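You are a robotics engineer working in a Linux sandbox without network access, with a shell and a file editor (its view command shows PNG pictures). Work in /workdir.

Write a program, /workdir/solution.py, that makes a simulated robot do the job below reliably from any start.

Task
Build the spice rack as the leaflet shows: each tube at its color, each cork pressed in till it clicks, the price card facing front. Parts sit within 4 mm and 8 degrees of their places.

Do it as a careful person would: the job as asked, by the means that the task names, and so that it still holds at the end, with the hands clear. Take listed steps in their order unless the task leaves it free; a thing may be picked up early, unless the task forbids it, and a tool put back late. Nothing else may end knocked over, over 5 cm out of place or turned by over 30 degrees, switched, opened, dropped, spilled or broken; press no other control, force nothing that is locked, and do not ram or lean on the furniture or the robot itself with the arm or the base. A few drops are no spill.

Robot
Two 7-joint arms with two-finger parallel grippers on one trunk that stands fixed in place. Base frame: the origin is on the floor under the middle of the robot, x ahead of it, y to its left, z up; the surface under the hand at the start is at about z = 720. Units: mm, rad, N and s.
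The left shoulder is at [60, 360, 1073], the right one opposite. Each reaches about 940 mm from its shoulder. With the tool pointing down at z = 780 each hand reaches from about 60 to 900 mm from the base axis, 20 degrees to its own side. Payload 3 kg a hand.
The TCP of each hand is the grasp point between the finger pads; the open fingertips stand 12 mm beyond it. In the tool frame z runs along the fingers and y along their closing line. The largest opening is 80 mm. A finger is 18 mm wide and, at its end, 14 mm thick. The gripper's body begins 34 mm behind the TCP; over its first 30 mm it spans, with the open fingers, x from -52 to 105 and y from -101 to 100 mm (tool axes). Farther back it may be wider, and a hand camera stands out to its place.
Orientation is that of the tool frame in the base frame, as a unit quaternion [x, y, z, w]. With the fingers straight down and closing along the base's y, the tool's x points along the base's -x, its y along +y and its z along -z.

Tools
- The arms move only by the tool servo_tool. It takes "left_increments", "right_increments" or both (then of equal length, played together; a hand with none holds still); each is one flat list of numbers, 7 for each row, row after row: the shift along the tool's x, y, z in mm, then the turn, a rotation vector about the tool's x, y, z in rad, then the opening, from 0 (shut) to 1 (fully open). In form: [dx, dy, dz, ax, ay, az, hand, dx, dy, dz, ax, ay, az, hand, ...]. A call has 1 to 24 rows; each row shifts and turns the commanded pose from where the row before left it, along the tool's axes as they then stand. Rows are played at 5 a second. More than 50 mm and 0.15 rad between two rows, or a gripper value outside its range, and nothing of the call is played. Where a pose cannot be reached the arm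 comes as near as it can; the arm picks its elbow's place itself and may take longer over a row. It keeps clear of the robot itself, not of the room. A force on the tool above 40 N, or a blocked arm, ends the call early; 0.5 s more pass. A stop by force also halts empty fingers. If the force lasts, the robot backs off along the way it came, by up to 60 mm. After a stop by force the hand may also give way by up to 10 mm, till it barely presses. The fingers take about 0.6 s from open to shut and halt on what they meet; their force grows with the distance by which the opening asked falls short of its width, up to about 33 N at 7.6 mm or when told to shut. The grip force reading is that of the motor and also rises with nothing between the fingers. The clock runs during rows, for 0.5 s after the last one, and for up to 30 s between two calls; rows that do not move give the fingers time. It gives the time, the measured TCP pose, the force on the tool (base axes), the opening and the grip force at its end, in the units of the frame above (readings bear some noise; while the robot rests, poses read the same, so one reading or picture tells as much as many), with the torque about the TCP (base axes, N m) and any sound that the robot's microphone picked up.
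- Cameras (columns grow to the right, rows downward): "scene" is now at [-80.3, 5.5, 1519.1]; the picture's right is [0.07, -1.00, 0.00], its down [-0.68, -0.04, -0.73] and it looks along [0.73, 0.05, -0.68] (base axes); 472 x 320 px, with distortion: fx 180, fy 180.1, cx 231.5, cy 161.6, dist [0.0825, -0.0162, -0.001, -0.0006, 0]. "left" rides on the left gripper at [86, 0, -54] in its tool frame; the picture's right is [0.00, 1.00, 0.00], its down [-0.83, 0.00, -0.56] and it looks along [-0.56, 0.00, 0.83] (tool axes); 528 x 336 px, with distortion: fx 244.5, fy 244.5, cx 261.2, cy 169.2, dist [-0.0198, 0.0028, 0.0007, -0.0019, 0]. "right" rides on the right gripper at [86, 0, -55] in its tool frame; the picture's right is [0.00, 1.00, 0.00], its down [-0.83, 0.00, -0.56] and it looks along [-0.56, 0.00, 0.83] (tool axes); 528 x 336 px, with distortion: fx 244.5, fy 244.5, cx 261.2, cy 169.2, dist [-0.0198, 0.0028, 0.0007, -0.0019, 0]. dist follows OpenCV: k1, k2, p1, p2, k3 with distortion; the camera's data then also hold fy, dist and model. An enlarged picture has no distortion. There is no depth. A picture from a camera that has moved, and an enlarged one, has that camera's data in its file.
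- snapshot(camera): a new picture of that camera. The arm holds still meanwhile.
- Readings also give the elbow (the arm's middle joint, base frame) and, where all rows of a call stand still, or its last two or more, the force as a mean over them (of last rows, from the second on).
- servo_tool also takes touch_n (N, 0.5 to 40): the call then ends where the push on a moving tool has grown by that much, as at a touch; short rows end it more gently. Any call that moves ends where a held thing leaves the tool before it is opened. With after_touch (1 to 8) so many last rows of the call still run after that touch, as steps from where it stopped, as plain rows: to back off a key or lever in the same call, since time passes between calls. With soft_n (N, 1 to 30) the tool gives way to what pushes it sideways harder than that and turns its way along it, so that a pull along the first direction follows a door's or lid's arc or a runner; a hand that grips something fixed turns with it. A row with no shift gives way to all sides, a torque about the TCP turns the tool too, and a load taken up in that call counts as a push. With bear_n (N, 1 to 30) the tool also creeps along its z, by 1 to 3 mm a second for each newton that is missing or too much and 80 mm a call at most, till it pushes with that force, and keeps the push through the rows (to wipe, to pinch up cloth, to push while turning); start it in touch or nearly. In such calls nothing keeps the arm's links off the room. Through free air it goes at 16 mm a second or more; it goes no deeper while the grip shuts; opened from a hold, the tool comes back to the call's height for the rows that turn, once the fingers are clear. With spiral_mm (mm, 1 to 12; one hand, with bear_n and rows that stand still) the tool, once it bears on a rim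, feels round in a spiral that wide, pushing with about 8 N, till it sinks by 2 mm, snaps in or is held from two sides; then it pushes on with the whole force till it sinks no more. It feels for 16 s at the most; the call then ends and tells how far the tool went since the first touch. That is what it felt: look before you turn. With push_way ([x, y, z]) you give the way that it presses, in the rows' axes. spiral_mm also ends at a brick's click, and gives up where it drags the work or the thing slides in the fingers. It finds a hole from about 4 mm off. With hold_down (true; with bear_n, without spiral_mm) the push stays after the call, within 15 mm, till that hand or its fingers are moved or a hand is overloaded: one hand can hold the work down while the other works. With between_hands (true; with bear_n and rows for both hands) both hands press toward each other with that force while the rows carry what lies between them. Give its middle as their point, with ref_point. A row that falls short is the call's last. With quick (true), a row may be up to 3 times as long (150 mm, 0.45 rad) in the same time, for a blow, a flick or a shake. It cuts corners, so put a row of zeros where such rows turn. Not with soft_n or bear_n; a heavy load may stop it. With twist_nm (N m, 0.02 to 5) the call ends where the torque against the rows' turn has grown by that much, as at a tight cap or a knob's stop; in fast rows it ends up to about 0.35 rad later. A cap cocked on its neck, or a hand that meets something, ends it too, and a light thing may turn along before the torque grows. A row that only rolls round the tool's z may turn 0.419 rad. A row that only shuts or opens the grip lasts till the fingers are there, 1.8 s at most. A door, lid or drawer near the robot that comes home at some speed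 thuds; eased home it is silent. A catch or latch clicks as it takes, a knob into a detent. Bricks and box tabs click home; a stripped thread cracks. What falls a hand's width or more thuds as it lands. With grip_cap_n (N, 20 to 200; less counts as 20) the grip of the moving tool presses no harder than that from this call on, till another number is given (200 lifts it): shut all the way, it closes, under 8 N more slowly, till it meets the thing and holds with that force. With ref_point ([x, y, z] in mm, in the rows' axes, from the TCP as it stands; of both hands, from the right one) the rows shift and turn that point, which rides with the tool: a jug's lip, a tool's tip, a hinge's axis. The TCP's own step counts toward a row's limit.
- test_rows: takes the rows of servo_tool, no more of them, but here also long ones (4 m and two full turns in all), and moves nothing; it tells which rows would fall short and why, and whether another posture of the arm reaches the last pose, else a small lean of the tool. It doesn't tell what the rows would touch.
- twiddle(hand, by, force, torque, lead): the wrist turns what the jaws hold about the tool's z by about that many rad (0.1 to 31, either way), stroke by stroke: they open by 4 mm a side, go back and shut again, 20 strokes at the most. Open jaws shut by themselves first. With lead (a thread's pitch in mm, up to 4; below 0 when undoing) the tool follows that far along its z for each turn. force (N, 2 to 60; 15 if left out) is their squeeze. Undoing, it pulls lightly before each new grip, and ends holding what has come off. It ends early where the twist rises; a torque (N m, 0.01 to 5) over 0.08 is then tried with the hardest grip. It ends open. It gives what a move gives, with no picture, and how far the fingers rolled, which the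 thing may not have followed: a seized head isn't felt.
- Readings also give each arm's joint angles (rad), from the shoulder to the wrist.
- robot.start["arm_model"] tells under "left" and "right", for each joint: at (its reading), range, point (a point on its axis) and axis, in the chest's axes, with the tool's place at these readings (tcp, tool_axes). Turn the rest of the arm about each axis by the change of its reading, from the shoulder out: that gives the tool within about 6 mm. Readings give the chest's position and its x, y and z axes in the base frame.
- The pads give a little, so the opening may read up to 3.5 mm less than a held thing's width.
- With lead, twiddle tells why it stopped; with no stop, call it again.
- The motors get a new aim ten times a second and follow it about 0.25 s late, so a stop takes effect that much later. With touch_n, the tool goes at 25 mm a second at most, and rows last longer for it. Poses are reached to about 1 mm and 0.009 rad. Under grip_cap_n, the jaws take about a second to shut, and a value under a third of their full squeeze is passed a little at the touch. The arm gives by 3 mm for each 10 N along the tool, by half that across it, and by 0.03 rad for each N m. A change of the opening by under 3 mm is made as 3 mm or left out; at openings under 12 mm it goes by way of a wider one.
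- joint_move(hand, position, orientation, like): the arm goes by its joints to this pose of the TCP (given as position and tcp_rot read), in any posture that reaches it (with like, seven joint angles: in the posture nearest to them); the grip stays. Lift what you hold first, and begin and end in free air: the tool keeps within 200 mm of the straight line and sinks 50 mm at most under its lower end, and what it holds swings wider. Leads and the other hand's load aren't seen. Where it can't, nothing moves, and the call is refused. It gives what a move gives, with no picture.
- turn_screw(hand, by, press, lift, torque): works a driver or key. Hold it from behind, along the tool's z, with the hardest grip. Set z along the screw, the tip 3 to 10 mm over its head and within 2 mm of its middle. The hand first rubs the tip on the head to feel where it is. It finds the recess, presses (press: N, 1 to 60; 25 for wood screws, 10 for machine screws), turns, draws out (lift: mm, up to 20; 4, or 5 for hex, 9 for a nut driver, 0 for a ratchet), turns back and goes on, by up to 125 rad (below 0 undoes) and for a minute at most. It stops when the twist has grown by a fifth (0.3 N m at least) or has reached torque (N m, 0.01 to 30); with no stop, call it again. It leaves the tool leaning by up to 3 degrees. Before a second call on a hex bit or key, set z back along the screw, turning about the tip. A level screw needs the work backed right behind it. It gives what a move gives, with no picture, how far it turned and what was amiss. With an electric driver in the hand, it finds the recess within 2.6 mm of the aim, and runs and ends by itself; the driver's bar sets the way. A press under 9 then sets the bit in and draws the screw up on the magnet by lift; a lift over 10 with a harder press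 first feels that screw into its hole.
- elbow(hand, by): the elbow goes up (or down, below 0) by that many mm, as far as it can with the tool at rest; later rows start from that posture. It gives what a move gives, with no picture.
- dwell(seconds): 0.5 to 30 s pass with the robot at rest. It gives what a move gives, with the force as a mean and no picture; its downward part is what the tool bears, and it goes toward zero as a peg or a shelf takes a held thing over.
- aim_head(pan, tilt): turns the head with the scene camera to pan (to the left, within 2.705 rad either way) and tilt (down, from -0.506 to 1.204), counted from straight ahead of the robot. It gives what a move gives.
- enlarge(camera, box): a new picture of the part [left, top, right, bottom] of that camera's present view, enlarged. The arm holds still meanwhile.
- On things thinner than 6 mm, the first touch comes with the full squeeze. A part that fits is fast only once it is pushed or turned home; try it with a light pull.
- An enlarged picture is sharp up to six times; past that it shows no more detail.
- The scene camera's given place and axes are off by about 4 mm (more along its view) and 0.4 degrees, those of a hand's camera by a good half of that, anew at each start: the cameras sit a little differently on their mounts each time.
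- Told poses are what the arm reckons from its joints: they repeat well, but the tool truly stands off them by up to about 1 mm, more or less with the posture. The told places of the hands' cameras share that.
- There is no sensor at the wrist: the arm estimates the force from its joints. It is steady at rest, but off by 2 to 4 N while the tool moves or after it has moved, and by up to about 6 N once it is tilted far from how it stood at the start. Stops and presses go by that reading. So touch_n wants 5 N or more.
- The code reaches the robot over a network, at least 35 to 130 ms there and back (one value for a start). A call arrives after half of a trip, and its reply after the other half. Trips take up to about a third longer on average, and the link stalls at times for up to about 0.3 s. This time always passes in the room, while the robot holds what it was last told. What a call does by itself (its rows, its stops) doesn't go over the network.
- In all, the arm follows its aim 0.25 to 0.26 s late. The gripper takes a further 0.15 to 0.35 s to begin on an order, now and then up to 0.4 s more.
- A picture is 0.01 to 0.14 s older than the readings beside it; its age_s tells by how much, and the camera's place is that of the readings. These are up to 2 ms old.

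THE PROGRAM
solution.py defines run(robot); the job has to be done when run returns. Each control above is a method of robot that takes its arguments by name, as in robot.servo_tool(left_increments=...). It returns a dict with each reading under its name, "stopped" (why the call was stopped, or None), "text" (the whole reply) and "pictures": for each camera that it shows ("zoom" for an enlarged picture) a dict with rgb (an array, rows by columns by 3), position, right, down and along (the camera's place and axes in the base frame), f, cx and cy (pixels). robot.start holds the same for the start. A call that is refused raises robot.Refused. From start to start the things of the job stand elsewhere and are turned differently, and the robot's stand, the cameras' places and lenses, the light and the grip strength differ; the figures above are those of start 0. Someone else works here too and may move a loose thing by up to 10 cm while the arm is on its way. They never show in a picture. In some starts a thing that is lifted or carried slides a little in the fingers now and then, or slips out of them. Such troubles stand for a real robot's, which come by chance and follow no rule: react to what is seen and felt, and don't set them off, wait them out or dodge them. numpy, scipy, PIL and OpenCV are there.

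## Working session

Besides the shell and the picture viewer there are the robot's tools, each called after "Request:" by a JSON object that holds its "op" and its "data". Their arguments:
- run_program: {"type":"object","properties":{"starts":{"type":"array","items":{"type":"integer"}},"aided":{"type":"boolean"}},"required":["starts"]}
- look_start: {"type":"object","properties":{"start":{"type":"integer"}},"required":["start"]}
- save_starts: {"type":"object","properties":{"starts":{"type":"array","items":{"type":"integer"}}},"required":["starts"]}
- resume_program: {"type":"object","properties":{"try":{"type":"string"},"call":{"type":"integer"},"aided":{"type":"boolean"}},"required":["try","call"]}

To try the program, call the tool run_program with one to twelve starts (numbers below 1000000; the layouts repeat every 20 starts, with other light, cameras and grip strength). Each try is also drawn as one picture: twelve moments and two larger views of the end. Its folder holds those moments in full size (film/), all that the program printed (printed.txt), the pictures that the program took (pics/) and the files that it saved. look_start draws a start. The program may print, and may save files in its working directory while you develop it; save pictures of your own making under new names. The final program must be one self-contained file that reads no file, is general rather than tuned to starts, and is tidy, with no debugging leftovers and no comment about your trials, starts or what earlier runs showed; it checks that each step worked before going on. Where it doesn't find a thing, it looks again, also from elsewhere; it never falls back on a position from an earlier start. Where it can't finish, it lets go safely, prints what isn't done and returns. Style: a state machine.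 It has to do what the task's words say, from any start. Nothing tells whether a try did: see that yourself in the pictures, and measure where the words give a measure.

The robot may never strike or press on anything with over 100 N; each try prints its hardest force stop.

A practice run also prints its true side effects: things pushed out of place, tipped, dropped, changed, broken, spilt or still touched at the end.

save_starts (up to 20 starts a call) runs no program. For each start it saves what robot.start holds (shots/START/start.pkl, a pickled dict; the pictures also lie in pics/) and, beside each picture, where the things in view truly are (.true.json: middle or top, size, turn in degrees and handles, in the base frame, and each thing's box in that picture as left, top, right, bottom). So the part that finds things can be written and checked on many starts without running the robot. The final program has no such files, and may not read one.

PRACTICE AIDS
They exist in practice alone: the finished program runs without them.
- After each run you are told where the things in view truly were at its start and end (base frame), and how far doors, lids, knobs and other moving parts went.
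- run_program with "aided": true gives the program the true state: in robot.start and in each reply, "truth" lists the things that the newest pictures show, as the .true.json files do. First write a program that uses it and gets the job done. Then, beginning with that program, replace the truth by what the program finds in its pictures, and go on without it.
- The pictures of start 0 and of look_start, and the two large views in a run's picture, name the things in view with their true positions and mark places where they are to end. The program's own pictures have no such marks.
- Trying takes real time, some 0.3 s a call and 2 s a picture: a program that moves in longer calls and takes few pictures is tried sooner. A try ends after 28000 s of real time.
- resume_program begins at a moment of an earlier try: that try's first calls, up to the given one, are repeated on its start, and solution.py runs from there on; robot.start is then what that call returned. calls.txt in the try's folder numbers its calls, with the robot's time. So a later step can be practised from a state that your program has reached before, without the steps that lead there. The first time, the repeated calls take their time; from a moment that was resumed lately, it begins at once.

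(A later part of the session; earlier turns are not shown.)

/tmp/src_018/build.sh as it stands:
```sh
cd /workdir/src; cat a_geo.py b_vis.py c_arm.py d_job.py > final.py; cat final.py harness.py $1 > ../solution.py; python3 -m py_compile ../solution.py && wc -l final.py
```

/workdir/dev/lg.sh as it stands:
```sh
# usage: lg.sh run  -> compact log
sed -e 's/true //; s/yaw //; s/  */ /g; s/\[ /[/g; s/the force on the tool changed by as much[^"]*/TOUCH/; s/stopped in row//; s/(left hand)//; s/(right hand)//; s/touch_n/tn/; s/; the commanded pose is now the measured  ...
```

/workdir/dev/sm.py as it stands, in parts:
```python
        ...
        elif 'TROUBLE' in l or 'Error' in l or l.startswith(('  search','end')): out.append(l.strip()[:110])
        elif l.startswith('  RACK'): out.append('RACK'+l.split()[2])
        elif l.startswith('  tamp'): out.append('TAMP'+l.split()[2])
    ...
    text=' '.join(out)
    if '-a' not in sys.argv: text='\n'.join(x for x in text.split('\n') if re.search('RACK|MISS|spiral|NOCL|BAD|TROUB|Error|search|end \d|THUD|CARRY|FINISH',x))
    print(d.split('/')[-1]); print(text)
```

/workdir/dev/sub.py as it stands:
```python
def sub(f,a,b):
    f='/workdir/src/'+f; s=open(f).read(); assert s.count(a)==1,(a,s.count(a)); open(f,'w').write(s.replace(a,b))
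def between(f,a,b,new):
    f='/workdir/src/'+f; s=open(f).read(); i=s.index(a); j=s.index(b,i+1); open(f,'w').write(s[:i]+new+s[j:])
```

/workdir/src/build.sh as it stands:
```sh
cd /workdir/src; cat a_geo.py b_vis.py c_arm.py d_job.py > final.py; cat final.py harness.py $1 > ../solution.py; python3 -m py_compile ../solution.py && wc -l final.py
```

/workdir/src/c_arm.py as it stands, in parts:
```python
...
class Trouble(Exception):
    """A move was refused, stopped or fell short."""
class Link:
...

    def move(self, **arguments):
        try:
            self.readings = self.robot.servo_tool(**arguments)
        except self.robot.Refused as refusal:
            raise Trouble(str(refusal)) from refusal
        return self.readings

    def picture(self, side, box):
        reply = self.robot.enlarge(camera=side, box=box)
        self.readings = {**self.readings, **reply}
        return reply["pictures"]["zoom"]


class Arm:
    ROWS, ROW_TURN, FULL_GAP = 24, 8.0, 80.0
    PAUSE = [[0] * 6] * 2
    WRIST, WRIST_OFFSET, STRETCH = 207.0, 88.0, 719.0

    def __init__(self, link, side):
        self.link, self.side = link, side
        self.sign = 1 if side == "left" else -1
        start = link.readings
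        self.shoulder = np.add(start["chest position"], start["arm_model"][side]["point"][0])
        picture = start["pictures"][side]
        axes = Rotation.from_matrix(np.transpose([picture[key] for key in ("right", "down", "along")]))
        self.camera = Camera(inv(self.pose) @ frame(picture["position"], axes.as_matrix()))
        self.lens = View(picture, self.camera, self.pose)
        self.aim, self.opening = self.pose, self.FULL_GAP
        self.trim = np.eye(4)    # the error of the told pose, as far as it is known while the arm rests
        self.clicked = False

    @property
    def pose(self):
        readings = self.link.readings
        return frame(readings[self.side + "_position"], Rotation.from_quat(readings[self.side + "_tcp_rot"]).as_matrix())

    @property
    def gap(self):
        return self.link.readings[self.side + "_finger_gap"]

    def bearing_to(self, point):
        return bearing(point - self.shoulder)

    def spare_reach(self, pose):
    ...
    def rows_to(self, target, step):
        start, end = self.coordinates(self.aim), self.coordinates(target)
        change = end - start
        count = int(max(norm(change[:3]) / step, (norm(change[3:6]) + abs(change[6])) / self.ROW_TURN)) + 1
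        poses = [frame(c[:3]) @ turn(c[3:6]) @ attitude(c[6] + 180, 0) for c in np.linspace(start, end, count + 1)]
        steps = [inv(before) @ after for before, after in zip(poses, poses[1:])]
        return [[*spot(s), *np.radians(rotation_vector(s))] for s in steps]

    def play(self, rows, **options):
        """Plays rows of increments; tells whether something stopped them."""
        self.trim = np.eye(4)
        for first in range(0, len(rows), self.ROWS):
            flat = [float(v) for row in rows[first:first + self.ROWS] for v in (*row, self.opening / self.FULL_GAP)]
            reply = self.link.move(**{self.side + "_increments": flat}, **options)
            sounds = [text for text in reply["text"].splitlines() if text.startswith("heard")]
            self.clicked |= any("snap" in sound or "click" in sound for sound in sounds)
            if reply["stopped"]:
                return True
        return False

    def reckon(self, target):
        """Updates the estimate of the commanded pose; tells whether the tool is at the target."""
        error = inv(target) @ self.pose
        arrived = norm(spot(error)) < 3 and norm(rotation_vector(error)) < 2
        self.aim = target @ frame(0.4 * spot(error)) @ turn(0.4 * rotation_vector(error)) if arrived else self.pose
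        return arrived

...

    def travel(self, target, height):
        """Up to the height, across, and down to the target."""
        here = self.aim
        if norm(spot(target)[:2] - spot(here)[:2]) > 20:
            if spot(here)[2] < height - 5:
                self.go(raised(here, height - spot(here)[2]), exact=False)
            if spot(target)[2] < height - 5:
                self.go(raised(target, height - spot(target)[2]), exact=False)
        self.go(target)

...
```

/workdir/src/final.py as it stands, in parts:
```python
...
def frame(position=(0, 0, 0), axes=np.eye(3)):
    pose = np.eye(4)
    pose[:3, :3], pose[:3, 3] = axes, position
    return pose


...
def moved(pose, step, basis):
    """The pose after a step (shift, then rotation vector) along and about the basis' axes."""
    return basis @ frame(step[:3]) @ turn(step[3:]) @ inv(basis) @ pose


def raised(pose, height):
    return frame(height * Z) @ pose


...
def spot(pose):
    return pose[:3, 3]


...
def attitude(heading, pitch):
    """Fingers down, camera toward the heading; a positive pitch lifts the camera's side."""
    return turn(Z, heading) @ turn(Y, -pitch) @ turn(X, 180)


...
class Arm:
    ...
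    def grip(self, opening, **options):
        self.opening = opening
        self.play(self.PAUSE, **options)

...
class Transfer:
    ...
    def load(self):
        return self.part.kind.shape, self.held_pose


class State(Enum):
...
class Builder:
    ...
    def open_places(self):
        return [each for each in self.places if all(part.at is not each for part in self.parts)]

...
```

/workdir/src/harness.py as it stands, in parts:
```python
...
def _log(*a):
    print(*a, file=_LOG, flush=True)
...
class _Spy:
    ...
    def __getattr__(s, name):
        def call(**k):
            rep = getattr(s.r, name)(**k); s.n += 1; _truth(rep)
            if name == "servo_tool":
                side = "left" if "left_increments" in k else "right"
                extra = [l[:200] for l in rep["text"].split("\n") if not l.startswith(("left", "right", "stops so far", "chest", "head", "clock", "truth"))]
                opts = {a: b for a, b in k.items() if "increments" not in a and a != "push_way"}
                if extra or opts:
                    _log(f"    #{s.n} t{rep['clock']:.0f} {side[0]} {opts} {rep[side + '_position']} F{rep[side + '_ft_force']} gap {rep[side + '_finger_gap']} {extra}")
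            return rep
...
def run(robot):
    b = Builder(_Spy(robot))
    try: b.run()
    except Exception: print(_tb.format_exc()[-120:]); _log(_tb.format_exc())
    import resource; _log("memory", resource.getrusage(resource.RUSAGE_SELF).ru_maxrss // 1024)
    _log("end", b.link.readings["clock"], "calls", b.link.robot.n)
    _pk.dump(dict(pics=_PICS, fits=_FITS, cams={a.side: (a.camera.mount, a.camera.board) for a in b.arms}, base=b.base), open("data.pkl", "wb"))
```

Request:
{"op": "resume_program", "data": {"try": "025_start1", "call": 185}}

```text
start 1: the program ran to its end; ended at 313 s after 1 calls; force stops 0; side effects: none; picture: runs/026_start1/film.png
truly, at the start (base frame, mm): dark rack end middle [672.0, 305.0, 767.0], turned -90.0 degrees; dark rack end middle [672.0, 375.0, 767.0], turned -90.0 degrees; holed rack rail middle [677.0, 70.0, 745.0], turned -90.0 degrees; yellow turmeric tube middle [857.0, 393.0, 779.0], turned -90.0 degrees; red paprika tube middle [767.0, 341.0, 779.0], turned -90.0 degrees; green matcha tube middle [857.0, 289.0, 779.0], turned -90.0 degrees; cream garlic tube middle [767.0, 445.0, 779.0], turned -90.0 degrees; brown cacao tube middle [767.0, 289.0, 779.0], turned -90.0 degrees; pink rock salt tube middle [857.0, 341.0, 779.0], turned -90.0 degrees; black nigella tube middle [767.0, 393.0, 779.0], turned -90.0 degrees; purple beet tube middle [857.0, 445.0, 779.0], turned -90.0 degrees; spice price card middle [667.0, -175.0, 754.0], turned -90.0 degrees; cork stopper middle [747.0, -155.0, 744.0], turned 90.0 degrees; cork stopper middle [747.0, -207.0, 744.0], turned 90.0 degrees; cork stopper middle [747.0, -259.0, 744.0], turned 90.0 degrees; cork stopper middle [747.0, -311.0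, 744.0], turned 90.0 degrees
truly, at the end (base frame, mm): dark rack end middle [672.0, 304.0, 767.0], turned -90.0 degrees; dark rack end middle [673.0, 376.0, 767.0], turned -91.0 degrees; holed rack rail middle [677.0, 70.0, 745.0], turned -90.0 degrees; yellow turmeric tube middle [856.0, 393.0, 779.0], turned -116.0 degrees; red paprika tube middle [767.0, 341.0, 779.0], turned -90.0 degrees; green matcha tube middle [858.0, 289.0, 779.0], turned -90.0 degrees; cream garlic tube middle [820.0, 392.0, 766.0], turned -46.0 degrees; brown cacao tube middle [790.0, 194.0, 797.0], turned -89.0 degrees; pink rock salt tube middle [857.0, 341.0, 779.0], turned -90.0 degrees; black nigella tube middle [767.0, 393.0, 779.0], turned -90.0 degrees; purple beet tube middle [857.0, 445.0, 779.0], turned -90.0 degrees; spice price card middle [667.0, -175.0, 754.0], turned -90.0 degrees; cork stopper middle [778.0, -72.0, 759.0], turned 90.0 degrees; cork stopper middle [747.0, -207.0, 744.0], turned 90.0 degrees; cork stopper middle [747.0, -259.0, 744.0], turned 90.0 degrees; cork stopper middle [747.0, -311.0, 744.0], turned 90.0 degrees
[703.5, -217.2, 943.9] [0.965, 0.0, 0.263, -0.001] [0.56, 0.686, -0.457, 1.428, -2.864, -0.569, 0.075] [298.0, -254.0, 1271.1]  the arm can: row 1 (row 1: joint 5, 6 at its end (1 is at the shoulder); short by 29.0 mm and 0.0 rad)
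right joints allow a turn about the tool's z of: [2.094, -3.665]
chest position: [-0.0, -0.0, 1072.9]
chest axes: [[1.0, 0.0, 0.0], [0.0, 1.0, 0.0], [0.0, 0.0, 1.0]]
head pan, tilt: [0.115, 0.731]
every row is in reach
```

```bash
cd /workdir && cat > /tmp/ed.py <<'EOF'
exec(open('/workdir/dev/sub.py').read())
between('c_arm.py',"    def move(self, **arguments):","    def picture(",'''    def move(self, control, **arguments):
        try:
            self.readings = getattr(self.robot, control)(**arguments)
        except self.robot.Refused as refusal:
            raise Trouble(str(refusal)) from refusal
        return self.readings

''')
sub('c_arm.py','self.link.move(**{self.side','self.link.move("servo_tool", **{self.side')
sub('c_arm.py',"        self.aim, self.opening = self.pose, self.FULL_GAP\n","        self.aim, self.opening, self.first_joints = self.pose, self.FULL_GAP, self.joints\n")
sub('c_arm.py',"    def bearing_to(self, point):",'''    @property
    def joints(self):
        return self.link.readings[self.side + "_joint angles"]

    def bearing_to(self, point):''')
sub('c_arm.py','''    def travel(self, target, height):
        """Up to the height, across, and down to the target."""
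''','''    def unwind(self, height):
        """Takes the arm aside, high above the work, and back to its first posture."""
        self.play(self.rows_to(raised(self.aim, max(height - spot(self.aim)[2], 0)), 30) + self.PAUSE)
        aside = frame((520, 330 * self.sign, height)) @ attitude(180, 0)
        self.link.move("joint_move", hand=self.side, position=spot(aside).tolist(), like=self.first_joints,
                       orientation=Rotation.from_matrix(aside[:3, :3]).as_quat().tolist())
        self.reckon(aside)

    def travel(self, target, height):
        """Up to the height, across, and down to the target."""
        if abs(self.joints[4]) > self.ROLLED_OVER:
            self.unwind(height + 110)
''')
sub('c_arm.py',"    WRIST, WRIST_OFFSET","    ROLLED_OVER = 2.0    # rad of the forearm's joint, past which the wrist may meet its limits\n    WRIST, WRIST_OFFSET")
s=open('/workdir/src/harness.py').read()
s=s.replace('''            if name == "servo_tool":
''','''            if name == "joint_move": _log(f"    #{s.n} UNWIND {k['hand']} {rep[k['hand'] + '_joint angles']} {rep['stopped']}")
            if name == "servo_tool":
''').replace('''                extra = [''','''                _G.setdefault("J", []).append((s.n, side, rep[side + "_joint angles"], rep[side + "_position"], rep[side + "_elbow"]))
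                extra = [''').replace("fits=_FITS,","fits=_FITS, joints=_G.get('J'),")
open('/workdir/src/harness.py','w').write(s)
EOF
python3 /tmp/ed.py
cat > src/x_j.py <<'EOF'
def run(robot):
    b = Builder(_Spy(robot)); a = b.arms[1]
    a.first_joints = [0.309, 0.4, 0.072, 1.587, -0.031, 1.157, 0.389]
    a.travel(frame((764, -217, 943)) @ attitude(0, 30), 894)
    print(a.joints, spot(a.pose), b.link.readings["clock"])
EOF
sh src/build.sh x_j.py
```

```text
1288 final.py
```

Request:
{"op": "resume_program", "data": {"try": "025_start1", "call": 185}}

```text
start 1: the program crashed; ended at 313 s after 0 calls; force stops 0; side effects: none; picture: runs/027_start1/film.png
truly, at the start (base frame, mm): dark rack end middle [672.0, 305.0, 767.0], turned -90.0 degrees; dark rack end middle [672.0, 375.0, 767.0], turned -90.0 degrees; holed rack rail middle [677.0, 70.0, 745.0], turned -90.0 degrees; yellow turmeric tube middle [857.0, 393.0, 779.0], turned -90.0 degrees; red paprika tube middle [767.0, 341.0, 779.0], turned -90.0 degrees; green matcha tube middle [857.0, 289.0, 779.0], turned -90.0 degrees; cream garlic tube middle [767.0, 445.0, 779.0], turned -90.0 degrees; brown cacao tube middle [767.0, 289.0, 779.0], turned -90.0 degrees; pink rock salt tube middle [857.0, 341.0, 779.0], turned -90.0 degrees; black nigella tube middle [767.0, 393.0, 779.0], turned -90.0 degrees; purple beet tube middle [857.0, 445.0, 779.0], turned -90.0 degrees; spice price card middle [667.0, -175.0, 754.0], turned -90.0 degrees; cork stopper middle [747.0, -155.0, 744.0], turned 90.0 degrees; cork stopper middle [747.0, -207.0, 744.0], turned 90.0 degrees; cork stopper middle [747.0, -259.0, 744.0], turned 90.0 degrees; cork stopper middle [747.0, -311.0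, 744.0], turned 90.0 degrees
truly, at the end (base frame, mm): dark rack end middle [672.0, 304.0, 767.0], turned -90.0 degrees; dark rack end middle [673.0, 376.0, 767.0], turned -91.0 degrees; holed rack rail middle [677.0, 70.0, 745.0], turned -90.0 degrees; yellow turmeric tube middle [856.0, 393.0, 779.0], turned -116.0 degrees; red paprika tube middle [767.0, 341.0, 779.0], turned -90.0 degrees; green matcha tube middle [858.0, 289.0, 779.0], turned -90.0 degrees; cream garlic tube middle [820.0, 392.0, 766.0], turned -46.0 degrees; brown cacao tube middle [790.0, 194.0, 797.0], turned -89.0 degrees; pink rock salt tube middle [857.0, 341.0, 779.0], turned -90.0 degrees; black nigella tube middle [767.0, 393.0, 779.0], turned -90.0 degrees; purple beet tube middle [857.0, 445.0, 779.0], turned -90.0 degrees; spice price card middle [667.0, -175.0, 754.0], turned -90.0 degrees; cork stopper middle [778.0, -72.0, 759.0], turned 90.0 degrees; cork stopper middle [747.0, -207.0, 744.0], turned 90.0 degrees; cork stopper middle [747.0, -259.0, 744.0], turned 90.0 degrees; cork stopper middle [747.0, -311.0, 744.0], turned 90.0 degrees
Traceback (most recent call last):
  File "solution.py", line 1386, in run
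    b = Builder(_Spy(robot)); a = b.arms[1]
  File "solution.py", line 791, in __init__
    self.arms = [Arm(self.link, "left"), Arm(self.link, "right")]
                 ~~~^^^^^^^^^^^^^^^^^^^
  File "solution.py", line 557, in __init__
    picture = start["pictures"][side]
              ~~~~~~~~~~~~~~~~~^^^^^^
KeyError: 'left'
```

```bash
cd /workdir && cat >> src/harness.py <<'EOF'
def _resumed(robot):
    s = _Spy(robot); saved = _pk.load(open("/workdir/shots/1000/start.pkl", "rb"))
    s.start = {**saved, **robot.start, "pictures": {h: robot.snapshot(camera=h)["pictures"][h] for h in ("left", "right")}}
    b = Builder(s)
    for a in b.arms: a.first_joints = saved[a.side + "_joint angles"]
    return b
EOF
cat > src/x_j.py <<'EOF'
def run(robot):
    b = _resumed(robot); a = b.arms[1]
    a.travel(frame((764, -217, 943)) @ attitude(0, 30), 894)
    print(a.first_joints, a.joints, spot(a.pose), b.link.readings["clock"])
EOF
sh src/build.sh x_j.py; python3 - <<'EOF'
import pickle,numpy as np
J=np.array([[pickle.load(open(f'/workdir/shots/{n}/start.pkl','rb'))[h+'_joint angles'] for h in('left','right')] for n in range(1000,1040)])
print(J.min(0),J.max(0),sep='\n')
EOF
```

```text
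1288 final.py
[[-0.934 -0.565 -0.03   2.15  -0.003  0.757 -0.915]
 [-0.595 -0.37  -0.323  1.789 -0.033  0.756 -0.592]]
[[ 0.11  -0.01   0.103  2.684  0.052  1.103  0.188]
 [ 0.81   0.332  0.131  2.615  0.03   1.108  0.593]]
```

Request:
{"op": "resume_program", "data": {"try": "025_start1", "call": 185}}

```text
start 1: the program ran to its end; ended at 326 s after 6 calls; force stops 0; side effects: none; picture: runs/028_start1/film.png
truly, at the start (base frame, mm): dark rack end middle [672.0, 305.0, 767.0], turned -90.0 degrees; dark rack end middle [672.0, 375.0, 767.0], turned -90.0 degrees; holed rack rail middle [677.0, 70.0, 745.0], turned -90.0 degrees; yellow turmeric tube middle [857.0, 393.0, 779.0], turned -90.0 degrees; red paprika tube middle [767.0, 341.0, 779.0], turned -90.0 degrees; green matcha tube middle [857.0, 289.0, 779.0], turned -90.0 degrees; cream garlic tube middle [767.0, 445.0, 779.0], turned -90.0 degrees; brown cacao tube middle [767.0, 289.0, 779.0], turned -90.0 degrees; pink rock salt tube middle [857.0, 341.0, 779.0], turned -90.0 degrees; black nigella tube middle [767.0, 393.0, 779.0], turned -90.0 degrees; purple beet tube middle [857.0, 445.0, 779.0], turned -90.0 degrees; spice price card middle [667.0, -175.0, 754.0], turned -90.0 degrees; cork stopper middle [747.0, -155.0, 744.0], turned 90.0 degrees; cork stopper middle [747.0, -207.0, 744.0], turned 90.0 degrees; cork stopper middle [747.0, -259.0, 744.0], turned 90.0 degrees; cork stopper middle [747.0, -311.0, 744.0], turned 90.0 degrees
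truly, at the end (base frame, mm): dark rack end middle [672.0, 304.0, 767.0], turned -90.0 degrees; dark rack end middle [673.0, 376.0, 767.0], turned -91.0 degrees; holed rack rail middle [677.0, 70.0, 745.0], turned -90.0 degrees; yellow turmeric tube middle [856.0, 393.0, 779.0], turned -116.0 degrees; red paprika tube middle [767.0, 341.0, 779.0], turned -90.0 degrees; green matcha tube middle [858.0, 289.0, 779.0], turned -90.0 degrees; cream garlic tube middle [820.0, 392.0, 766.0], turned -46.0 degrees; brown cacao tube middle [790.0, 194.0, 797.0], turned -89.0 degrees; pink rock salt tube middle [857.0, 341.0, 779.0], turned -90.0 degrees; black nigella tube middle [767.0, 393.0, 779.0], turned -90.0 degrees; purple beet tube middle [857.0, 445.0, 779.0], turned -90.0 degrees; spice price card middle [667.0, -175.0, 754.0], turned -90.0 degrees; cork stopper middle [778.0, -72.0, 759.0], turned 90.0 degrees; cork stopper middle [747.0, -207.0, 744.0], turned 90.0 degrees; cork stopper middle [747.0, -259.0, 744.0], turned 90.0 degrees; cork stopper middle [747.0, -311.0, 744.0], turned 90.0 degrees
[0.319, 0.246, 0.084, 1.801, -0.023, 1.094, 0.41] [-0.033, 0.513, 0.222, 1.876, -0.656, 0.295, -2.424] [ 763.8 -216.2  942.8] 326.1
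```

```bash
cd /workdir && cat > src/x_scen.py <<'EOF'
import os as _os
def _ticket():
    for i in range(100):
        try: _os.mkdir(f"/tmp/ticket{i}"); return i
        except FileExistsError: pass
_N = _ticket(); _log("ticket", _N)
_choose = Builder.choose
def _choose2(self):
    left = len(self.open_places())
    if (_N, left) in ((1, 16), (4, 5)) and not _G.get("done"):
        _G["done"] = 1; step = (-25, 30, 0, 0, 0, 4) if _N == 1 else (-8, -14, 0, 0, 0, 0)
        new = moved(self.base, step, frame(spot(self.base))); _log("  INJECT rack offset")
        for each in self.places + [p for p in self.parts if p.at in self.places]: each.pose = new @ inv(self.base) @ each.pose
        self.base = new
    return _choose(self)
Builder.choose = _choose2
_press = Builder.press
def _press2(self):
    left = len(self.open_places())
    if _N == 2 and left in (8, 5, 3): _log("  INJECT no press"); return State.RELEASE
    if _N == 3 and left in (8, 4) and self.job.goal.attempts < 3 and not _G.get(left):
        _G[left] = 1; _log("  INJECT lost at mouth"); self.job.arm.grip(34); raise Trouble("lost")
    return _press(self)
Builder.press = _press2
EOF
rm -rf /tmp/ticket*; sh src/build.sh x_scen.py
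```

```text
1288 final.py
```

Request:
{"op": "run_program", "data": {"starts": [18,19,20,24,25,26], "aided": true}}

```text
start 18: the program ran to its end; ended at 1022 s after 606 calls; force stops 0; side effects: spice cork2 is still touched; picture: runs/029_start18/film.png
truly, at the start (base frame, mm): dark rack end middle [672.0, 305.0, 767.0], turned -90.0 degrees; dark rack end middle [672.0, 375.0, 767.0], turned -90.0 degrees; holed rack rail middle [677.0, 70.0, 745.0], turned -90.0 degrees; yellow turmeric tube middle [857.0, 393.0, 779.0], turned -90.0 degrees; red paprika tube middle [767.0, 341.0, 779.0], turned -90.0 degrees; green matcha tube middle [857.0, 289.0, 779.0], turned -90.0 degrees; cream garlic tube middle [767.0, 445.0, 779.0], turned -90.0 degrees; brown cacao tube middle [767.0, 289.0, 779.0], turned -90.0 degrees; pink rock salt tube middle [857.0, 341.0, 779.0], turned -90.0 degrees; black nigella tube middle [767.0, 393.0, 779.0], turned -90.0 degrees; purple beet tube middle [857.0, 445.0, 779.0], turned -90.0 degrees; spice price card middle [667.0, -175.0, 754.0], turned -90.0 degrees; cork stopper middle [747.0, -155.0, 744.0], turned 90.0 degrees; cork stopper middle [747.0, -207.0, 744.0], turned 90.0 degrees; cork stopper middle [747.0, -259.0, 744.0], turned 90.0 degrees; cork stopper middle [747.0, -311.0, 744.0], turned 90.0 degrees
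truly, at the end (base frame, mm): dark rack end middle [825.0, -82.0, 772.0], turned -90.0 degrees; dark rack end middle [824.0, 222.0, 772.0], turned -90.0 degrees; holed rack rail middle [825.0, 71.0, 801.0], turned -90.0 degrees; yellow turmeric tube middle [824.0, 189.0, 785.0], turned -146.0 degrees; red paprika tube middle [824.0, 155.0, 785.0], turned -146.0 degrees; green matcha tube middle [824.0, 121.0, 785.0], turned -146.0 degrees; cream garlic tube middle [825.0, 87.0, 785.0], turned -150.0 degrees; brown cacao tube middle [825.0, 53.0, 785.0], turned -132.0 degrees; pink rock salt tube middle [824.0, 19.0, 785.0], turned -147.0 degrees; black nigella tube middle [826.0, -15.0, 785.0], turned -145.0 degrees; purple beet tube middle [825.0, -49.0, 785.0], turned -150.0 degrees; spice price card middle [667.0, -175.0, 754.0], turned -90.0 degrees; cork stopper middle [824.0, 189.0, 837.0], turned 68.0 degrees; cork stopper middle [824.0, 121.0, 837.0], turned 69.0 degrees; cork stopper middle [745.0, -259.0, 877.0], turned 23.0 degrees; cork stopper middle [804.0, 42.0, 817.0], turned -143.0 degrees
a cork was pressed in, but no click was heard
a cork was pressed in, but no click was heard
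a cork was pressed in, but no click was heard
a cork was pressed in, but no click was heard
finish: the left hand does not reach [ 745. -257.  807.]
not done: cork, cork, card

start 19: the program ran to its end; ended at 811 s after 501 calls; force stops 1, the hardest at 40 N; side effects: none; picture: runs/029_start19/film.png
truly, at the start (base frame, mm): dark rack end middle [672.0, 305.0, 767.0], turned -90.0 degrees; dark rack end middle [672.0, 375.0, 767.0], turned -90.0 degrees; holed rack rail middle [677.0, 70.0, 745.0], turned -90.0 degrees; yellow turmeric tube middle [857.0, 393.0, 779.0], turned -90.0 degrees; red paprika tube middle [767.0, 341.0, 779.0], turned -90.0 degrees; green matcha tube middle [857.0, 289.0, 779.0], turned -90.0 degrees; cream garlic tube middle [767.0, 445.0, 779.0], turned -90.0 degrees; brown cacao tube middle [767.0, 289.0, 779.0], turned -90.0 degrees; pink rock salt tube middle [857.0, 341.0, 779.0], turned -90.0 degrees; black nigella tube middle [767.0, 393.0, 779.0], turned -90.0 degrees; purple beet tube middle [857.0, 445.0, 779.0], turned -90.0 degrees; spice price card middle [667.0, -175.0, 754.0], turned -90.0 degrees; cork stopper middle [747.0, -155.0, 744.0], turned 90.0 degrees; cork stopper middle [747.0, -207.0, 744.0], turned 90.0 degrees; cork stopper middle [747.0, -259.0, 744.0], turned 90.0 degrees; cork stopper middle [747.0, -311.0, 744.0], turned 90.0 degrees
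truly, at the end (base frame, mm): dark rack end middle [824.0, -82.0, 772.0], turned -90.0 degrees; dark rack end middle [824.0, 222.0, 772.0], turned -90.0 degrees; holed rack rail middle [824.0, 70.0, 801.0], turned -90.0 degrees; yellow turmeric tube middle [824.0, 190.0, 785.0], turned -147.0 degrees; red paprika tube middle [824.0, 156.0, 785.0], turned -143.0 degrees; green matcha tube middle [825.0, 122.0, 785.0], turned -140.0 degrees; cream garlic tube middle [823.0, 86.0, 785.0], turned -150.0 degrees; brown cacao tube middle [825.0, 52.0, 785.0], turned -140.0 degrees; pink rock salt tube middle [823.0, 19.0, 785.0], turned -144.0 degrees; black nigella tube middle [823.0, -16.0, 785.0], turned -149.0 degrees; purple beet tube middle [823.0, -50.0, 785.0], turned -152.0 degrees; spice price card middle [782.0, 71.0, 760.0], turned -90.0 degrees; cork stopper middle [824.0, 190.0, 837.0], turned 64.0 degrees; cork stopper middle [823.0, 86.0, 837.0], turned 128.0 degrees; cork stopper middle [825.0, 52.0, 837.0], turned 135.0 degrees; cork stopper middle [823.0, -16.0, 837.0], turned 138.0 degrees
the rack is built

start 20: the program ran to its end; ended at 653 s after 413 calls; force stops 0; side effects: none; picture: runs/029_start20/film.png
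truly, at the start (base frame, mm): dark rack end middle [672.0, 305.0, 767.0], turned -90.0 degrees; dark rack end middle [672.0, 375.0, 767.0], turned -90.0 degrees; holed rack rail middle [677.0, 70.0, 745.0], turned -90.0 degrees; yellow turmeric tube middle [857.0, 393.0, 779.0], turned -90.0 degrees; red paprika tube middle [767.0, 341.0, 779.0], turned -90.0 degrees; green matcha tube middle [857.0, 289.0, 779.0], turned -90.0 degrees; cream garlic tube middle [767.0, 445.0, 779.0], turned -90.0 degrees; brown cacao tube middle [767.0, 289.0, 779.0], turned -90.0 degrees; pink rock salt tube middle [857.0, 341.0, 779.0], turned -90.0 degrees; black nigella tube middle [767.0, 393.0, 779.0], turned -90.0 degrees; purple beet tube middle [857.0, 445.0, 779.0], turned -90.0 degrees; spice price card middle [667.0, -175.0, 754.0], turned -90.0 degrees; cork stopper middle [747.0, -155.0, 744.0], turned 90.0 degrees; cork stopper middle [747.0, -207.0, 744.0], turned 90.0 degrees; cork stopper middle [747.0, -259.0, 744.0], turned 90.0 degrees; cork stopper middle [747.0, -311.0, 744.0], turned 90.0 degrees
truly, at the end (base frame, mm): dark rack end middle [825.0, -82.0, 772.0], turned -90.0 degrees; dark rack end middle [825.0, 222.0, 772.0], turned -90.0 degrees; holed rack rail middle [825.0, 70.0, 801.0], turned -90.0 degrees; yellow turmeric tube middle [823.0, 190.0, 785.0], turned -146.0 degrees; red paprika tube middle [825.0, 155.0, 785.0], turned -140.0 degrees; green matcha tube middle [824.0, 122.0, 785.0], turned -137.0 degrees; cream garlic tube middle [824.0, 88.0, 785.0], turned -152.0 degrees; brown cacao tube middle [824.0, 54.0, 785.0], turned -139.0 degrees; pink rock salt tube middle [824.0, 20.0, 785.0], turned -144.0 degrees; black nigella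 tube middle [824.0, -14.0, 785.0], turned -148.0 degrees; purple beet tube middle [824.0, -48.0, 785.0], turned -150.0 degrees; spice price card middle [666.0, -175.0, 754.0], turned -90.0 degrees; cork stopper middle [823.0, 190.0, 837.0], turned 65.0 degrees; cork stopper middle [747.0, -154.0, 744.0], turned 73.0 degrees; cork stopper middle [747.0, -259.0, 744.0], turned 90.0 degrees; cork stopper middle [747.0, -311.0, 744.0], turned 90.0 degrees
press: lost
insert: the left hand does not reach [823. 156. 859.]
insert: the left hand does not reach [824. 155. 858.]
not done: cork, cork, cork, cork, cork, cork, cork, card

start 24: the program ran to its end; ended at 815 s after 508 calls; force stops 0; side effects: none; picture: runs/029_start24/film.png
truly, at the start (base frame, mm): dark rack end middle [672.0, 305.0, 767.0], turned -90.0 degrees; dark rack end middle [672.0, 375.0, 767.0], turned -90.0 degrees; holed rack rail middle [677.0, 70.0, 745.0], turned -90.0 degrees; yellow turmeric tube middle [857.0, 393.0, 779.0], turned -90.0 degrees; red paprika tube middle [767.0, 341.0, 779.0], turned -90.0 degrees; green matcha tube middle [857.0, 289.0, 779.0], turned -90.0 degrees; cream garlic tube middle [767.0, 445.0, 779.0], turned -90.0 degrees; brown cacao tube middle [767.0, 289.0, 779.0], turned -90.0 degrees; pink rock salt tube middle [857.0, 341.0, 779.0], turned -90.0 degrees; black nigella tube middle [767.0, 393.0, 779.0], turned -90.0 degrees; purple beet tube middle [857.0, 445.0, 779.0], turned -90.0 degrees; spice price card middle [667.0, -175.0, 754.0], turned -90.0 degrees; cork stopper middle [747.0, -155.0, 744.0], turned 90.0 degrees; cork stopper middle [747.0, -207.0, 744.0], turned 90.0 degrees; cork stopper middle [747.0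, -259.0, 744.0], turned 90.0 degrees; cork stopper middle [747.0, -311.0, 744.0], turned 90.0 degrees
truly, at the end (base frame, mm): dark rack end middle [825.0, -82.0, 772.0], turned -90.0 degrees; dark rack end middle [825.0, 222.0, 772.0], turned -90.0 degrees; holed rack rail middle [825.0, 70.0, 801.0], turned -90.0 degrees; yellow turmeric tube middle [824.0, 190.0, 785.0], turned -145.0 degrees; red paprika tube middle [824.0, 156.0, 785.0], turned -143.0 degrees; green matcha tube middle [824.0, 122.0, 785.0], turned -137.0 degrees; cream garlic tube middle [825.0, 86.0, 785.0], turned -151.0 degrees; brown cacao tube middle [825.0, 53.0, 785.0], turned -140.0 degrees; pink rock salt tube middle [824.0, 18.0, 785.0], turned -146.0 degrees; black nigella tube middle [825.0, -16.0, 785.0], turned -149.0 degrees; purple beet tube middle [824.0, -50.0, 785.0], turned -152.0 degrees; spice price card middle [782.0, 70.0, 760.0], turned -90.0 degrees; cork stopper middle [824.0, 190.0, 837.0], turned 65.0 degrees; cork stopper middle [824.0, 122.0, 837.0], turned 79.0 degrees; cork stopper middle [825.0, 53.0, 837.0], turned 134.0 degrees; cork stopper middle [825.0, -16.0, 837.0], turned 138.0 degrees
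the rack is built

start 25: the program ran to its end; ended at 757 s after 466 calls; force stops 0; side effects: none; picture: runs/029_start25/film.png
truly, at the start (base frame, mm): dark rack end middle [672.0, 305.0, 767.0], turned -90.0 degrees; dark rack end middle [672.0, 375.0, 767.0], turned -90.0 degrees; holed rack rail middle [677.0, 70.0, 745.0], turned -90.0 degrees; yellow turmeric tube middle [857.0, 393.0, 779.0], turned -90.0 degrees; red paprika tube middle [767.0, 341.0, 779.0], turned -90.0 degrees; green matcha tube middle [857.0, 289.0, 779.0], turned -90.0 degrees; cream garlic tube middle [767.0, 445.0, 779.0], turned -90.0 degrees; brown cacao tube middle [767.0, 289.0, 779.0], turned -90.0 degrees; pink rock salt tube middle [857.0, 341.0, 779.0], turned -90.0 degrees; black nigella tube middle [767.0, 393.0, 779.0], turned -90.0 degrees; purple beet tube middle [857.0, 445.0, 779.0], turned -90.0 degrees; spice price card middle [667.0, -175.0, 754.0], turned -90.0 degrees; cork stopper middle [747.0, -155.0, 744.0], turned 90.0 degrees; cork stopper middle [747.0, -207.0, 744.0], turned 90.0 degrees; cork stopper middle [747.0, -259.0, 744.0], turned 90.0 degrees; cork stopper middle [747.0, -311.0, 744.0], turned 90.0 degrees
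truly, at the end (base frame, mm): dark rack end middle [823.0, -81.0, 772.0], turned -90.0 degrees; dark rack end middle [823.0, 222.0, 772.0], turned -90.0 degrees; holed rack rail middle [823.0, 71.0, 801.0], turned -90.0 degrees; yellow turmeric tube middle [822.0, 190.0, 785.0], turned -146.0 degrees; red paprika tube middle [823.0, 156.0, 785.0], turned -142.0 degrees; green matcha tube middle [822.0, 122.0, 785.0], turned -137.0 degrees; cream garlic tube middle [823.0, 88.0, 785.0], turned -152.0 degrees; brown cacao tube middle [823.0, 54.0, 785.0], turned -139.0 degrees; pink rock salt tube middle [823.0, 20.0, 785.0], turned -144.0 degrees; black nigella tube middle [824.0, -14.0, 785.0], turned -147.0 degrees; purple beet tube middle [823.0, -48.0, 785.0], turned -152.0 degrees; spice price card middle [667.0, -175.0, 754.0], turned -90.0 degrees; cork stopper middle [822.0, 190.0, 837.0], turned 65.0 degrees; cork stopper middle [747.0, -206.0, 744.0], turned 94.0 degrees; cork stopper middle [747.0, -259.0, 744.0], turned 90.0 degrees; cork stopper middle [747.0, -311.0, 744.0], turned 90.0 degrees
carry: stopped in row 4 (right hand): the held thing left the tool; the commanded pose is now the measured one
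insert: the right hand does not reach [ 746. -156.  773.]
insert: the right hand does not reach [ 746. -156.  770.]
insert: the right hand does not reach [ 746. -157.  765.]
not done: cork, cork, cork, cork, cork, cork, card

start 26: the program ran to its end; ended at 910 s after 539 calls; force stops 0; side effects: none; picture: runs/029_start26/film.png
truly, at the start (base frame, mm): dark rack end middle [672.0, 305.0, 767.0], turned -90.0 degrees; dark rack end middle [672.0, 375.0, 767.0], turned -90.0 degrees; holed rack rail middle [677.0, 70.0, 745.0], turned -90.0 degrees; yellow turmeric tube middle [857.0, 393.0, 779.0], turned -90.0 degrees; red paprika tube middle [767.0, 341.0, 779.0], turned -90.0 degrees; green matcha tube middle [857.0, 289.0, 779.0], turned -90.0 degrees; cream garlic tube middle [767.0, 445.0, 779.0], turned -90.0 degrees; brown cacao tube middle [767.0, 289.0, 779.0], turned -90.0 degrees; pink rock salt tube middle [857.0, 341.0, 779.0], turned -90.0 degrees; black nigella tube middle [767.0, 393.0, 779.0], turned -90.0 degrees; purple beet tube middle [857.0, 445.0, 779.0], turned -90.0 degrees; spice price card middle [667.0, -175.0, 754.0], turned -90.0 degrees; cork stopper middle [747.0, -155.0, 744.0], turned 90.0 degrees; cork stopper middle [747.0, -207.0, 744.0], turned 90.0 degrees; cork stopper middle [747.0, -259.0, 744.0], turned 90.0 degrees; cork stopper middle [747.0, -311.0, 744.0], turned 90.0 degrees
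truly, at the end (base frame, mm): dark rack end middle [825.0, -82.0, 772.0], turned -90.0 degrees; dark rack end middle [824.0, 222.0, 772.0], turned -90.0 degrees; holed rack rail middle [825.0, 71.0, 801.0], turned -90.0 degrees; yellow turmeric tube middle [824.0, 190.0, 785.0], turned -145.0 degrees; red paprika tube middle [824.0, 156.0, 785.0], turned -144.0 degrees; green matcha tube middle [824.0, 122.0, 785.0], turned -135.0 degrees; cream garlic tube middle [825.0, 87.0, 785.0], turned -152.0 degrees; brown cacao tube middle [824.0, 54.0, 785.0], turned -139.0 degrees; pink rock salt tube middle [825.0, 20.0, 785.0], turned -145.0 degrees; black nigella tube middle [825.0, -14.0, 785.0], turned -148.0 degrees; purple beet tube middle [824.0, -49.0, 785.0], turned -152.0 degrees; spice price card middle [782.0, 70.0, 760.0], turned -90.0 degrees; cork stopper middle [824.0, 190.0, 837.0], turned 67.0 degrees; cork stopper middle [824.0, 122.0, 837.0], turned 90.0 degrees; cork stopper middle [824.0, 54.0, 837.0], turned 136.0 degrees; cork stopper middle [825.0, -14.0, 837.0], turned 141.0 degrees
carry: stopped in row 7 (left hand): the held thing left the tool; the commanded pose is now the measured one
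the rack is built
```

```bash
cd /workdir; sed -i "s/elif l.startswith('  RACK')/elif 'INJECT' in l or 'UNWIND' in l or l.startswith('ticket'): out.append(l.strip()[:40])\n        elif l.startswith('  RACK')/; s/'RACK|MISS/'INJECT|UNWIND|ticket|TAMP|RACK|MISS/" dev/sm.py; python3 dev/sm.py 029 2>/dev/null | sed 's/; the commanded pose is now the measu//' | cut -c1-330; grep -h "40 N\|above" runs/029_start19/log.txt | cut -c1-250
```

```text
029_start18
ticket 4 
corkr y87 #381: h(-6,13,36) in2.3 click INJECT rack offset 
corkr y39 #404: h(-5,13,30) MISS14.5 h(-5,13,30) MISS14.5 h(-5,13,30) in1.6 NOCLICK TAMPFalse BAD 
corkr y39 #450: h(-5,14,30) in1.8 NOCLICK TAMPFalse BAD 
corkr y39 #481: h(-4,13,30) in5.1 NOCLICK TAMPFalse 
corkr y5 #511: h(-4,12,30) in2.6 NOCLICK TAMPFalse RACK16.4 search -> CHOOSE call 559 
corkl y-15 #559: h(1,9,30) MISS14.5 h(2,9,30) MISS14.3 h(-1,6,51) MISS14.9 h(-2,4,68)FINISH TROUBLE finish the left hand does not reach [ 745. -257.  807.] call 606 end 1021.5 calls 606
029_start19
ticket 5 
cardr y70 #476: h(-8,13,45) in0.3 end 810.1 calls 501
029_start20
ticket 3 
corkl y155 #316: h(-8,16,30) in0.9 INJECT lost at mouth 
corkl y156 #359: h(-10,16,36) MISS14.9 h(-3,6,36) TROUBLE insert the left hand does not reach [823. 156. 859.] call 388 h(-2,6,36) TROUBLE insert the left hand does not reach [824. 155. 858.] call 396 h(-1,5,36)CARRY h(-1,4,46)FINISH end 653.1 calls 413
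029_start24
ticket 0 
corkr y-157 #346: h(-5,14,30) spiral[0.1,2.4,-10.3] in-1.2 
cardr y70 #482: h(-8,13,45) in1.1 end 814.5 calls 508
029_start25
ticket 1 
endl y223 #51: h(-6,22,12) spiral[-2.3,-0.7,0.4] in0.7 
yellowl y190 #95: h(-18,38,30) in-0.7 INJECT rack offset 
redl y186 #119: h(-21,40,30)CARRY h(-19,38,30) in-0.4 RACK39.0 search -> CHOOSE call 168 
corkr y-156 #383: TROUBLE carry stopped in row 4 (right hand): the held thing left the tool 
corkr y-156 #396: h(-5,13,30) TROUBLE insert the right hand does not reach [ 746. -156.  773.] call 410 h(-4,10,30) TROUBLE insert the right hand does not reach [ 746. -156.  770.] call 417 h(-1,6,30) TROUBLE insert the right hand does not reach [ 746. -157.  765.] call 424 h(-1,5,30)CARRY h(-1,5,30) spiral[0.6,1.4,0.0] MISS14.7
029_start26
ticket 2 
greenl y121 #139: TROUBLE carry stopped in row 7 (left hand): the held thing left the toolr RACK0.4 search -> CHOOSE call 168 
corkl y155 #337: h(-7,14,30) in1.4 INJECT no press TAMPTrue 
corkr y53 #425: h(-7,14,30) in1.5 INJECT no press TAMPTrue 
corkr y-15 #465: h(-7,14,30) in1.4 INJECT no press TAMPTrue 
cardr y70 #511: h(-10,14,45) in0.2 end 908.4 calls 539
    #304 t497 r {} [747.0, -155.6, 756.9] F[-0.8, 0.6, 2.2] gap 34.0 ['stopped in row 1 (right hand): the force on the tool passed its limit at 40 N (the readings are from after the stop); the commanded pose is now the measured one']
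```

```bash
cd /workdir && sh dev/lg.sh 029_start19 | cut -c1-200 | grep -B9 -A3 "passed its limit"; echo; sh dev/lg.sh 029_start25 | cut -c1-180 | grep -B8 -A14 "left the tool" | head -40; echo;  sh dev/lg.sh 029_start18 | cut -c1-180 | grep -A22 "INJECT" | grep -v "^ hold"; grep -A8 INJECT runs/029_start18/log.txt | grep BASE | cut -c1-120
```

```text
 #286 t466 l {'tn': 22} [823.8, 191.6, 851.5] F[0.0, 1.6, 0.3] gap 23.2 ['heard: snap', " 10 : TOUCH"]
 press -> RELEASE short -0.5 clicked True [825.0, 190.0, 837.0] 64.0 tilt 1 err [0.1 -0.4 0.2]
 verify OK
== cork right -> [747.5 -155.2 744.5] call 288 t468
 fit85 CORK v[85] s=0.69/1.00 at [811.9 -155.2 744.3] d [-0.1 0.2 0. ] [0. 0. 0.] [747.0, -207.0, 744.0] 90.0 tilt 0 err [64.9 51.8 0.3] 0.2s
 fit86 CORK v[86, 87] s=0.65/1.00 at [747.4 -155. 777.6] d [-1.5 -0. 1.5] [0. 0. 0.] [747.0, -207.0, 744.0] 90.0 tilt 0 err [0.4 52. 33.6] 0.4s
 fit87 CORK v[86, 87] s=0.66/1.00 at [747.2 -155.1 777.7] d [-1.3 -0. 1.5] [0. -1.5 0. ] [747.0, -207.0, 744.0] 90.0 tilt 0 err [0.2 51.9 33.7] 0.2s
 hold [-8.4 -0. 15.1] pitch 30.0 -> INSERT
 insert -> RELEASE short -2.4 clicked False [747.0, -207.0, 744.0] 90.0 tilt 0 err [0.7 51.8 -1.9]
 #304 t497 r {} [747.0, -155.6, 756.9] F[-0.8, 0.6, 2.2] gap 34.0 [' 1 : the force on the tool passed its limit at 40 N (the readings are from after the stop)']
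 fit88 CORK v[88, 89] s=0.65/1.00 at [747.6 -155.3 742.1] d [0.1 -0.1 -7.4] [0. 0. 0.] [747.0, -207.0, 744.0] 90.0 tilt 0 err [0.6 51.7 -1.9] 0.4s
 verify OK
== cork left -> [824.4 154.5 837.6] call 307 t499

 hold [-7.3 0. 12.8] pitch 36.0 -> INSERT
 #380 t619 l {'tn': 7.0} [822.8, 156.3, 853.1] F[0.5, 0.4, 0.4] gap 23.1 [" 7 : TOUCH"]
 insert -> PRESS short 1.5 clicked False [822.0, 190.0, 837.0] 65.0 tilt 0 err [1.7 -35.1 1.5]
 #381 t622 l {'tn': 22} [823.2, 156.2, 849.0] F[0.9, 0.3, 2.8] gap 23.1 ['heard: snap', " 12 : TOUCH"]
 press -> RELEASE short -2.6 clicked True [822.0, 190.0, 837.0] 65.0 tilt 0 err [2.2 -35.2 -2.6]
 verify OK
== cork right -> [748. -155.8 744.3] call 383 t625
 fit106 CORK v[110] s=0.69/1.00 at [811.5 -205.4 743. ] d [-0. 0.2 0.2] [0. 0. 0.] [747.0, -207.0, 744.0] 90.0 tilt 0 err [64.5 1.6 -1. ] 0.3s
 #394 t648 r {} [745.9, -156.1, 805.5] F[0.0, 0.5, 0.0] gap 0.0 [' 4 : the held thing left the tool']
 TROUBLE carry  4 : the held thing left the tool call 394
 recover -> CHOOSE call 396
== cork right -> [748. -155.8 744.3] call 396 t652
 fit107 CORK v[111] s=0.71/1.00 at [746.3 -205.7 743. ] d [0.2 0. 0.2] [0. 0. -0.] [747.0, -207.0, 744.0] 90.0 tilt 0 err [-0.7 1.3 -1. ] 0.8s
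 fit108 CORK v[112, 113] s=0.54/0.98 at [749.2 -155.5 781.6] d [1.8 -0.1 -1.2] [-0. 0. -0.] [749.0, -156.0, 781.0] 73.0 tilt 1 err [0.2 0.5 0.6] 0.9s
 fit109 CORK v[112, 113] s=0.54/0.98 at [749.1 -155.5 781.5] d [1.9 -0. -1. ] [0. -1. 0.] [749.0, -156.0, 781.0] 73.0 tilt 1 err [0.1 0.5 0.5] 0.3s
 hold [-5.4 -0.1 12.9] pitch 30.0 -> INSERT
 TROUBLE insert the right hand does not reach [746. -156. 773.] call 410
 recover -> CARRY call 410
 fit110 CORK v[114, 115] s=0.54/0.99 at [747.9 -155.9 783.2] d [1.7 -0. -3.3] [-0. 0. -0.] [748.0, -157.0, 783.0] 75.0 tilt 1 err [-0.1 1.1 0.2] 0.6s
 fit111 CORK v[114, 115] s=0.55/0.99 at [747.9 -155.9 783.2] d [1.6 0. -3.3] [-0. 0.5 -0. ] [748.0, -157.0, 783.0] 75.0 tilt 1 err [-0.1 1.1 0.2] 0.3s
 hold [-3.7 -0.1 9.7] pitch 30.0 -> INSERT
 TROUBLE insert the right hand does not reach [746. -156. 770.] call 417
 recover -> CARRY call 417
 fit112 CORK v[116, 117] s=0.50/1.00 at [748.1 -155.5 784. ] d [2.6 -0. -4.1] [-0. 0. -0.] [748.0, -157.0, 784.0] 79.0 tilt 0 err [0.1 1.5 0. ] 1.0s

 INJECT rack offset
== cork right -> [816.2 39. 836.5] call 404 t687
 fit108 CORK v[107] s=0.68/1.00 at [746.7 -259.1 743.6] d [0.4 -0.2 0.1] [0. 0. -0.] [747.0, -259.0, 744.0] 90.0 tilt 0 err [-0.3 -0.1 -0.4] 0.4s
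 fit110 CORK v[109, 110] s=0.39/0.81 at [808.8 27.1 873.6] d [1.8 -0. -1.2] [-0. -0. -0.] [809.0, 26.0, 872.0] 136.0 tilt 1 err [-0.2 1.1 1.6] 0.6s
 fit111 CORK v[109, 110] s=0.44/0.81 at [809.1 27.4 873.4] d [1.2 0. -1.2] [-0. 3.5 -0. ] [809.0, 26.0, 872.0] 136.0 tilt 1 err [0.1 1.4 1.4] 0.2s
 fit112 TUBE v[109, 110] s=0.21/0.82 at [820.4 44.2 784.2] d [4.2 5.1 -0.4] [-0. 0. -0.] [809.0, 26.0, 872.0] 136.0 tilt 1 err [11.4 18.2 -87.8] 0.6s
 #420 t711 r {'tn': 7.0} [815.6, 36.7, 861.9] F[-1.5, -1.6, 2.8] gap 23.0 [" 4 : TOUCH"]
 insert -> CARRY short 14.5 clicked False [816.0, 38.0, 850.0] 136.0 tilt 0 err [-0.2 1. 1. ]
 fit114 CORK v[112, 113] s=0.35/0.81 at [807.6 27.2 871.2] d [-0. -0. 0.] [-0. 0. -0.] [808.0, 26.0, 870.0] 136.0 tilt 0 err [-0.4 1.2 1.2] 0.7s
 fit115 CORK v[112, 113] s=0.37/0.81 at [807.8 27.4 871. ] d [-0.4 0. 0.1] [-0. 2.4 -0. ] [808.0, 26.0, 870.0] 136.0 tilt 0 err [-0.2 1.4 1. ] 0.3s
 fit116 TUBE v[112, 113] s=0.22/0.73 at [818.4 43.9 783.7] d [2.2 4.8 -0.8] [-0. 0. -0.] [808.0, 26.0, 870.0] 136.0 tilt 0 err [10.4 17.9 -86.3] 0.5s
 #428 t721 r {'tn': 7.0} [816.2, 37.3, 862.1] F[-1.4, -1.0, 2.3] gap 23.0 [" 5 : TOUCH"]
 insert -> CARRY short 14.5 clicked False [817.0, 39.0, 850.0] 136.0 tilt 0 err [-0.1 0.8 1.1]
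 fit118 CORK v[115, 116] s=0.35/0.81 at [806.8 26.7 871.2] d [0.1 0. 0. ] [-0. 0. -0.] [807.0, 25.0, 870.0] 136.0 tilt 0 err [-0.2 1.7 1.2] 0.4s
 fit119 CORK v[115, 116] s=0.36/0.81 at [807.1 26.9 871.4] d [-0.1 0. -0.1] [-0. 2.3 -0. ] [807.0, 25.0, 870.0] 136.0 tilt 0 err [0.1 1.9 1.4] 0.2s
 fit120 TUBE v[115, 116] s=0.22/0.72 at [819.5 42.4 784. ] d [3.3 3.3 -0.6] [-0. 0. -0.] [807.0, 25.0, 870.0] 136.0 tilt 0 err [12.5 17.4 -86. ] 0.5s
 #438 t733 r {'tn': 7.0} [814.0, 36.2, 852.0] F[0.4, -0.3, 3.5] gap 23.0 [" 7 : TOUCH"]
 insert -> PRESS short 1.6 clicked False [816.0, 38.0, 837.0] 136.0 tilt 0 err [-0.5 0.5 1.1]
 #439 t736 r {'tn': 22} [814.7, 36.4, 848.9] F[-1.4, 0.0, 2.8] gap 23.2 [" 11 : TOUCH"]
 #440 t739 r {'tn': 30} [815.3, 36.2, 848.5] F[0.0, -0.9, 5.6] gap 23.2 [" 14 : TOUCH"]
  fit109 BASE v[108] s=0.47/0.99 at [810.5  60.6 736.5] d [ 0. -0.  0.] [0.1 0.8 0. ] true [824.0, 122.0, 837.0] yaw 74.
```

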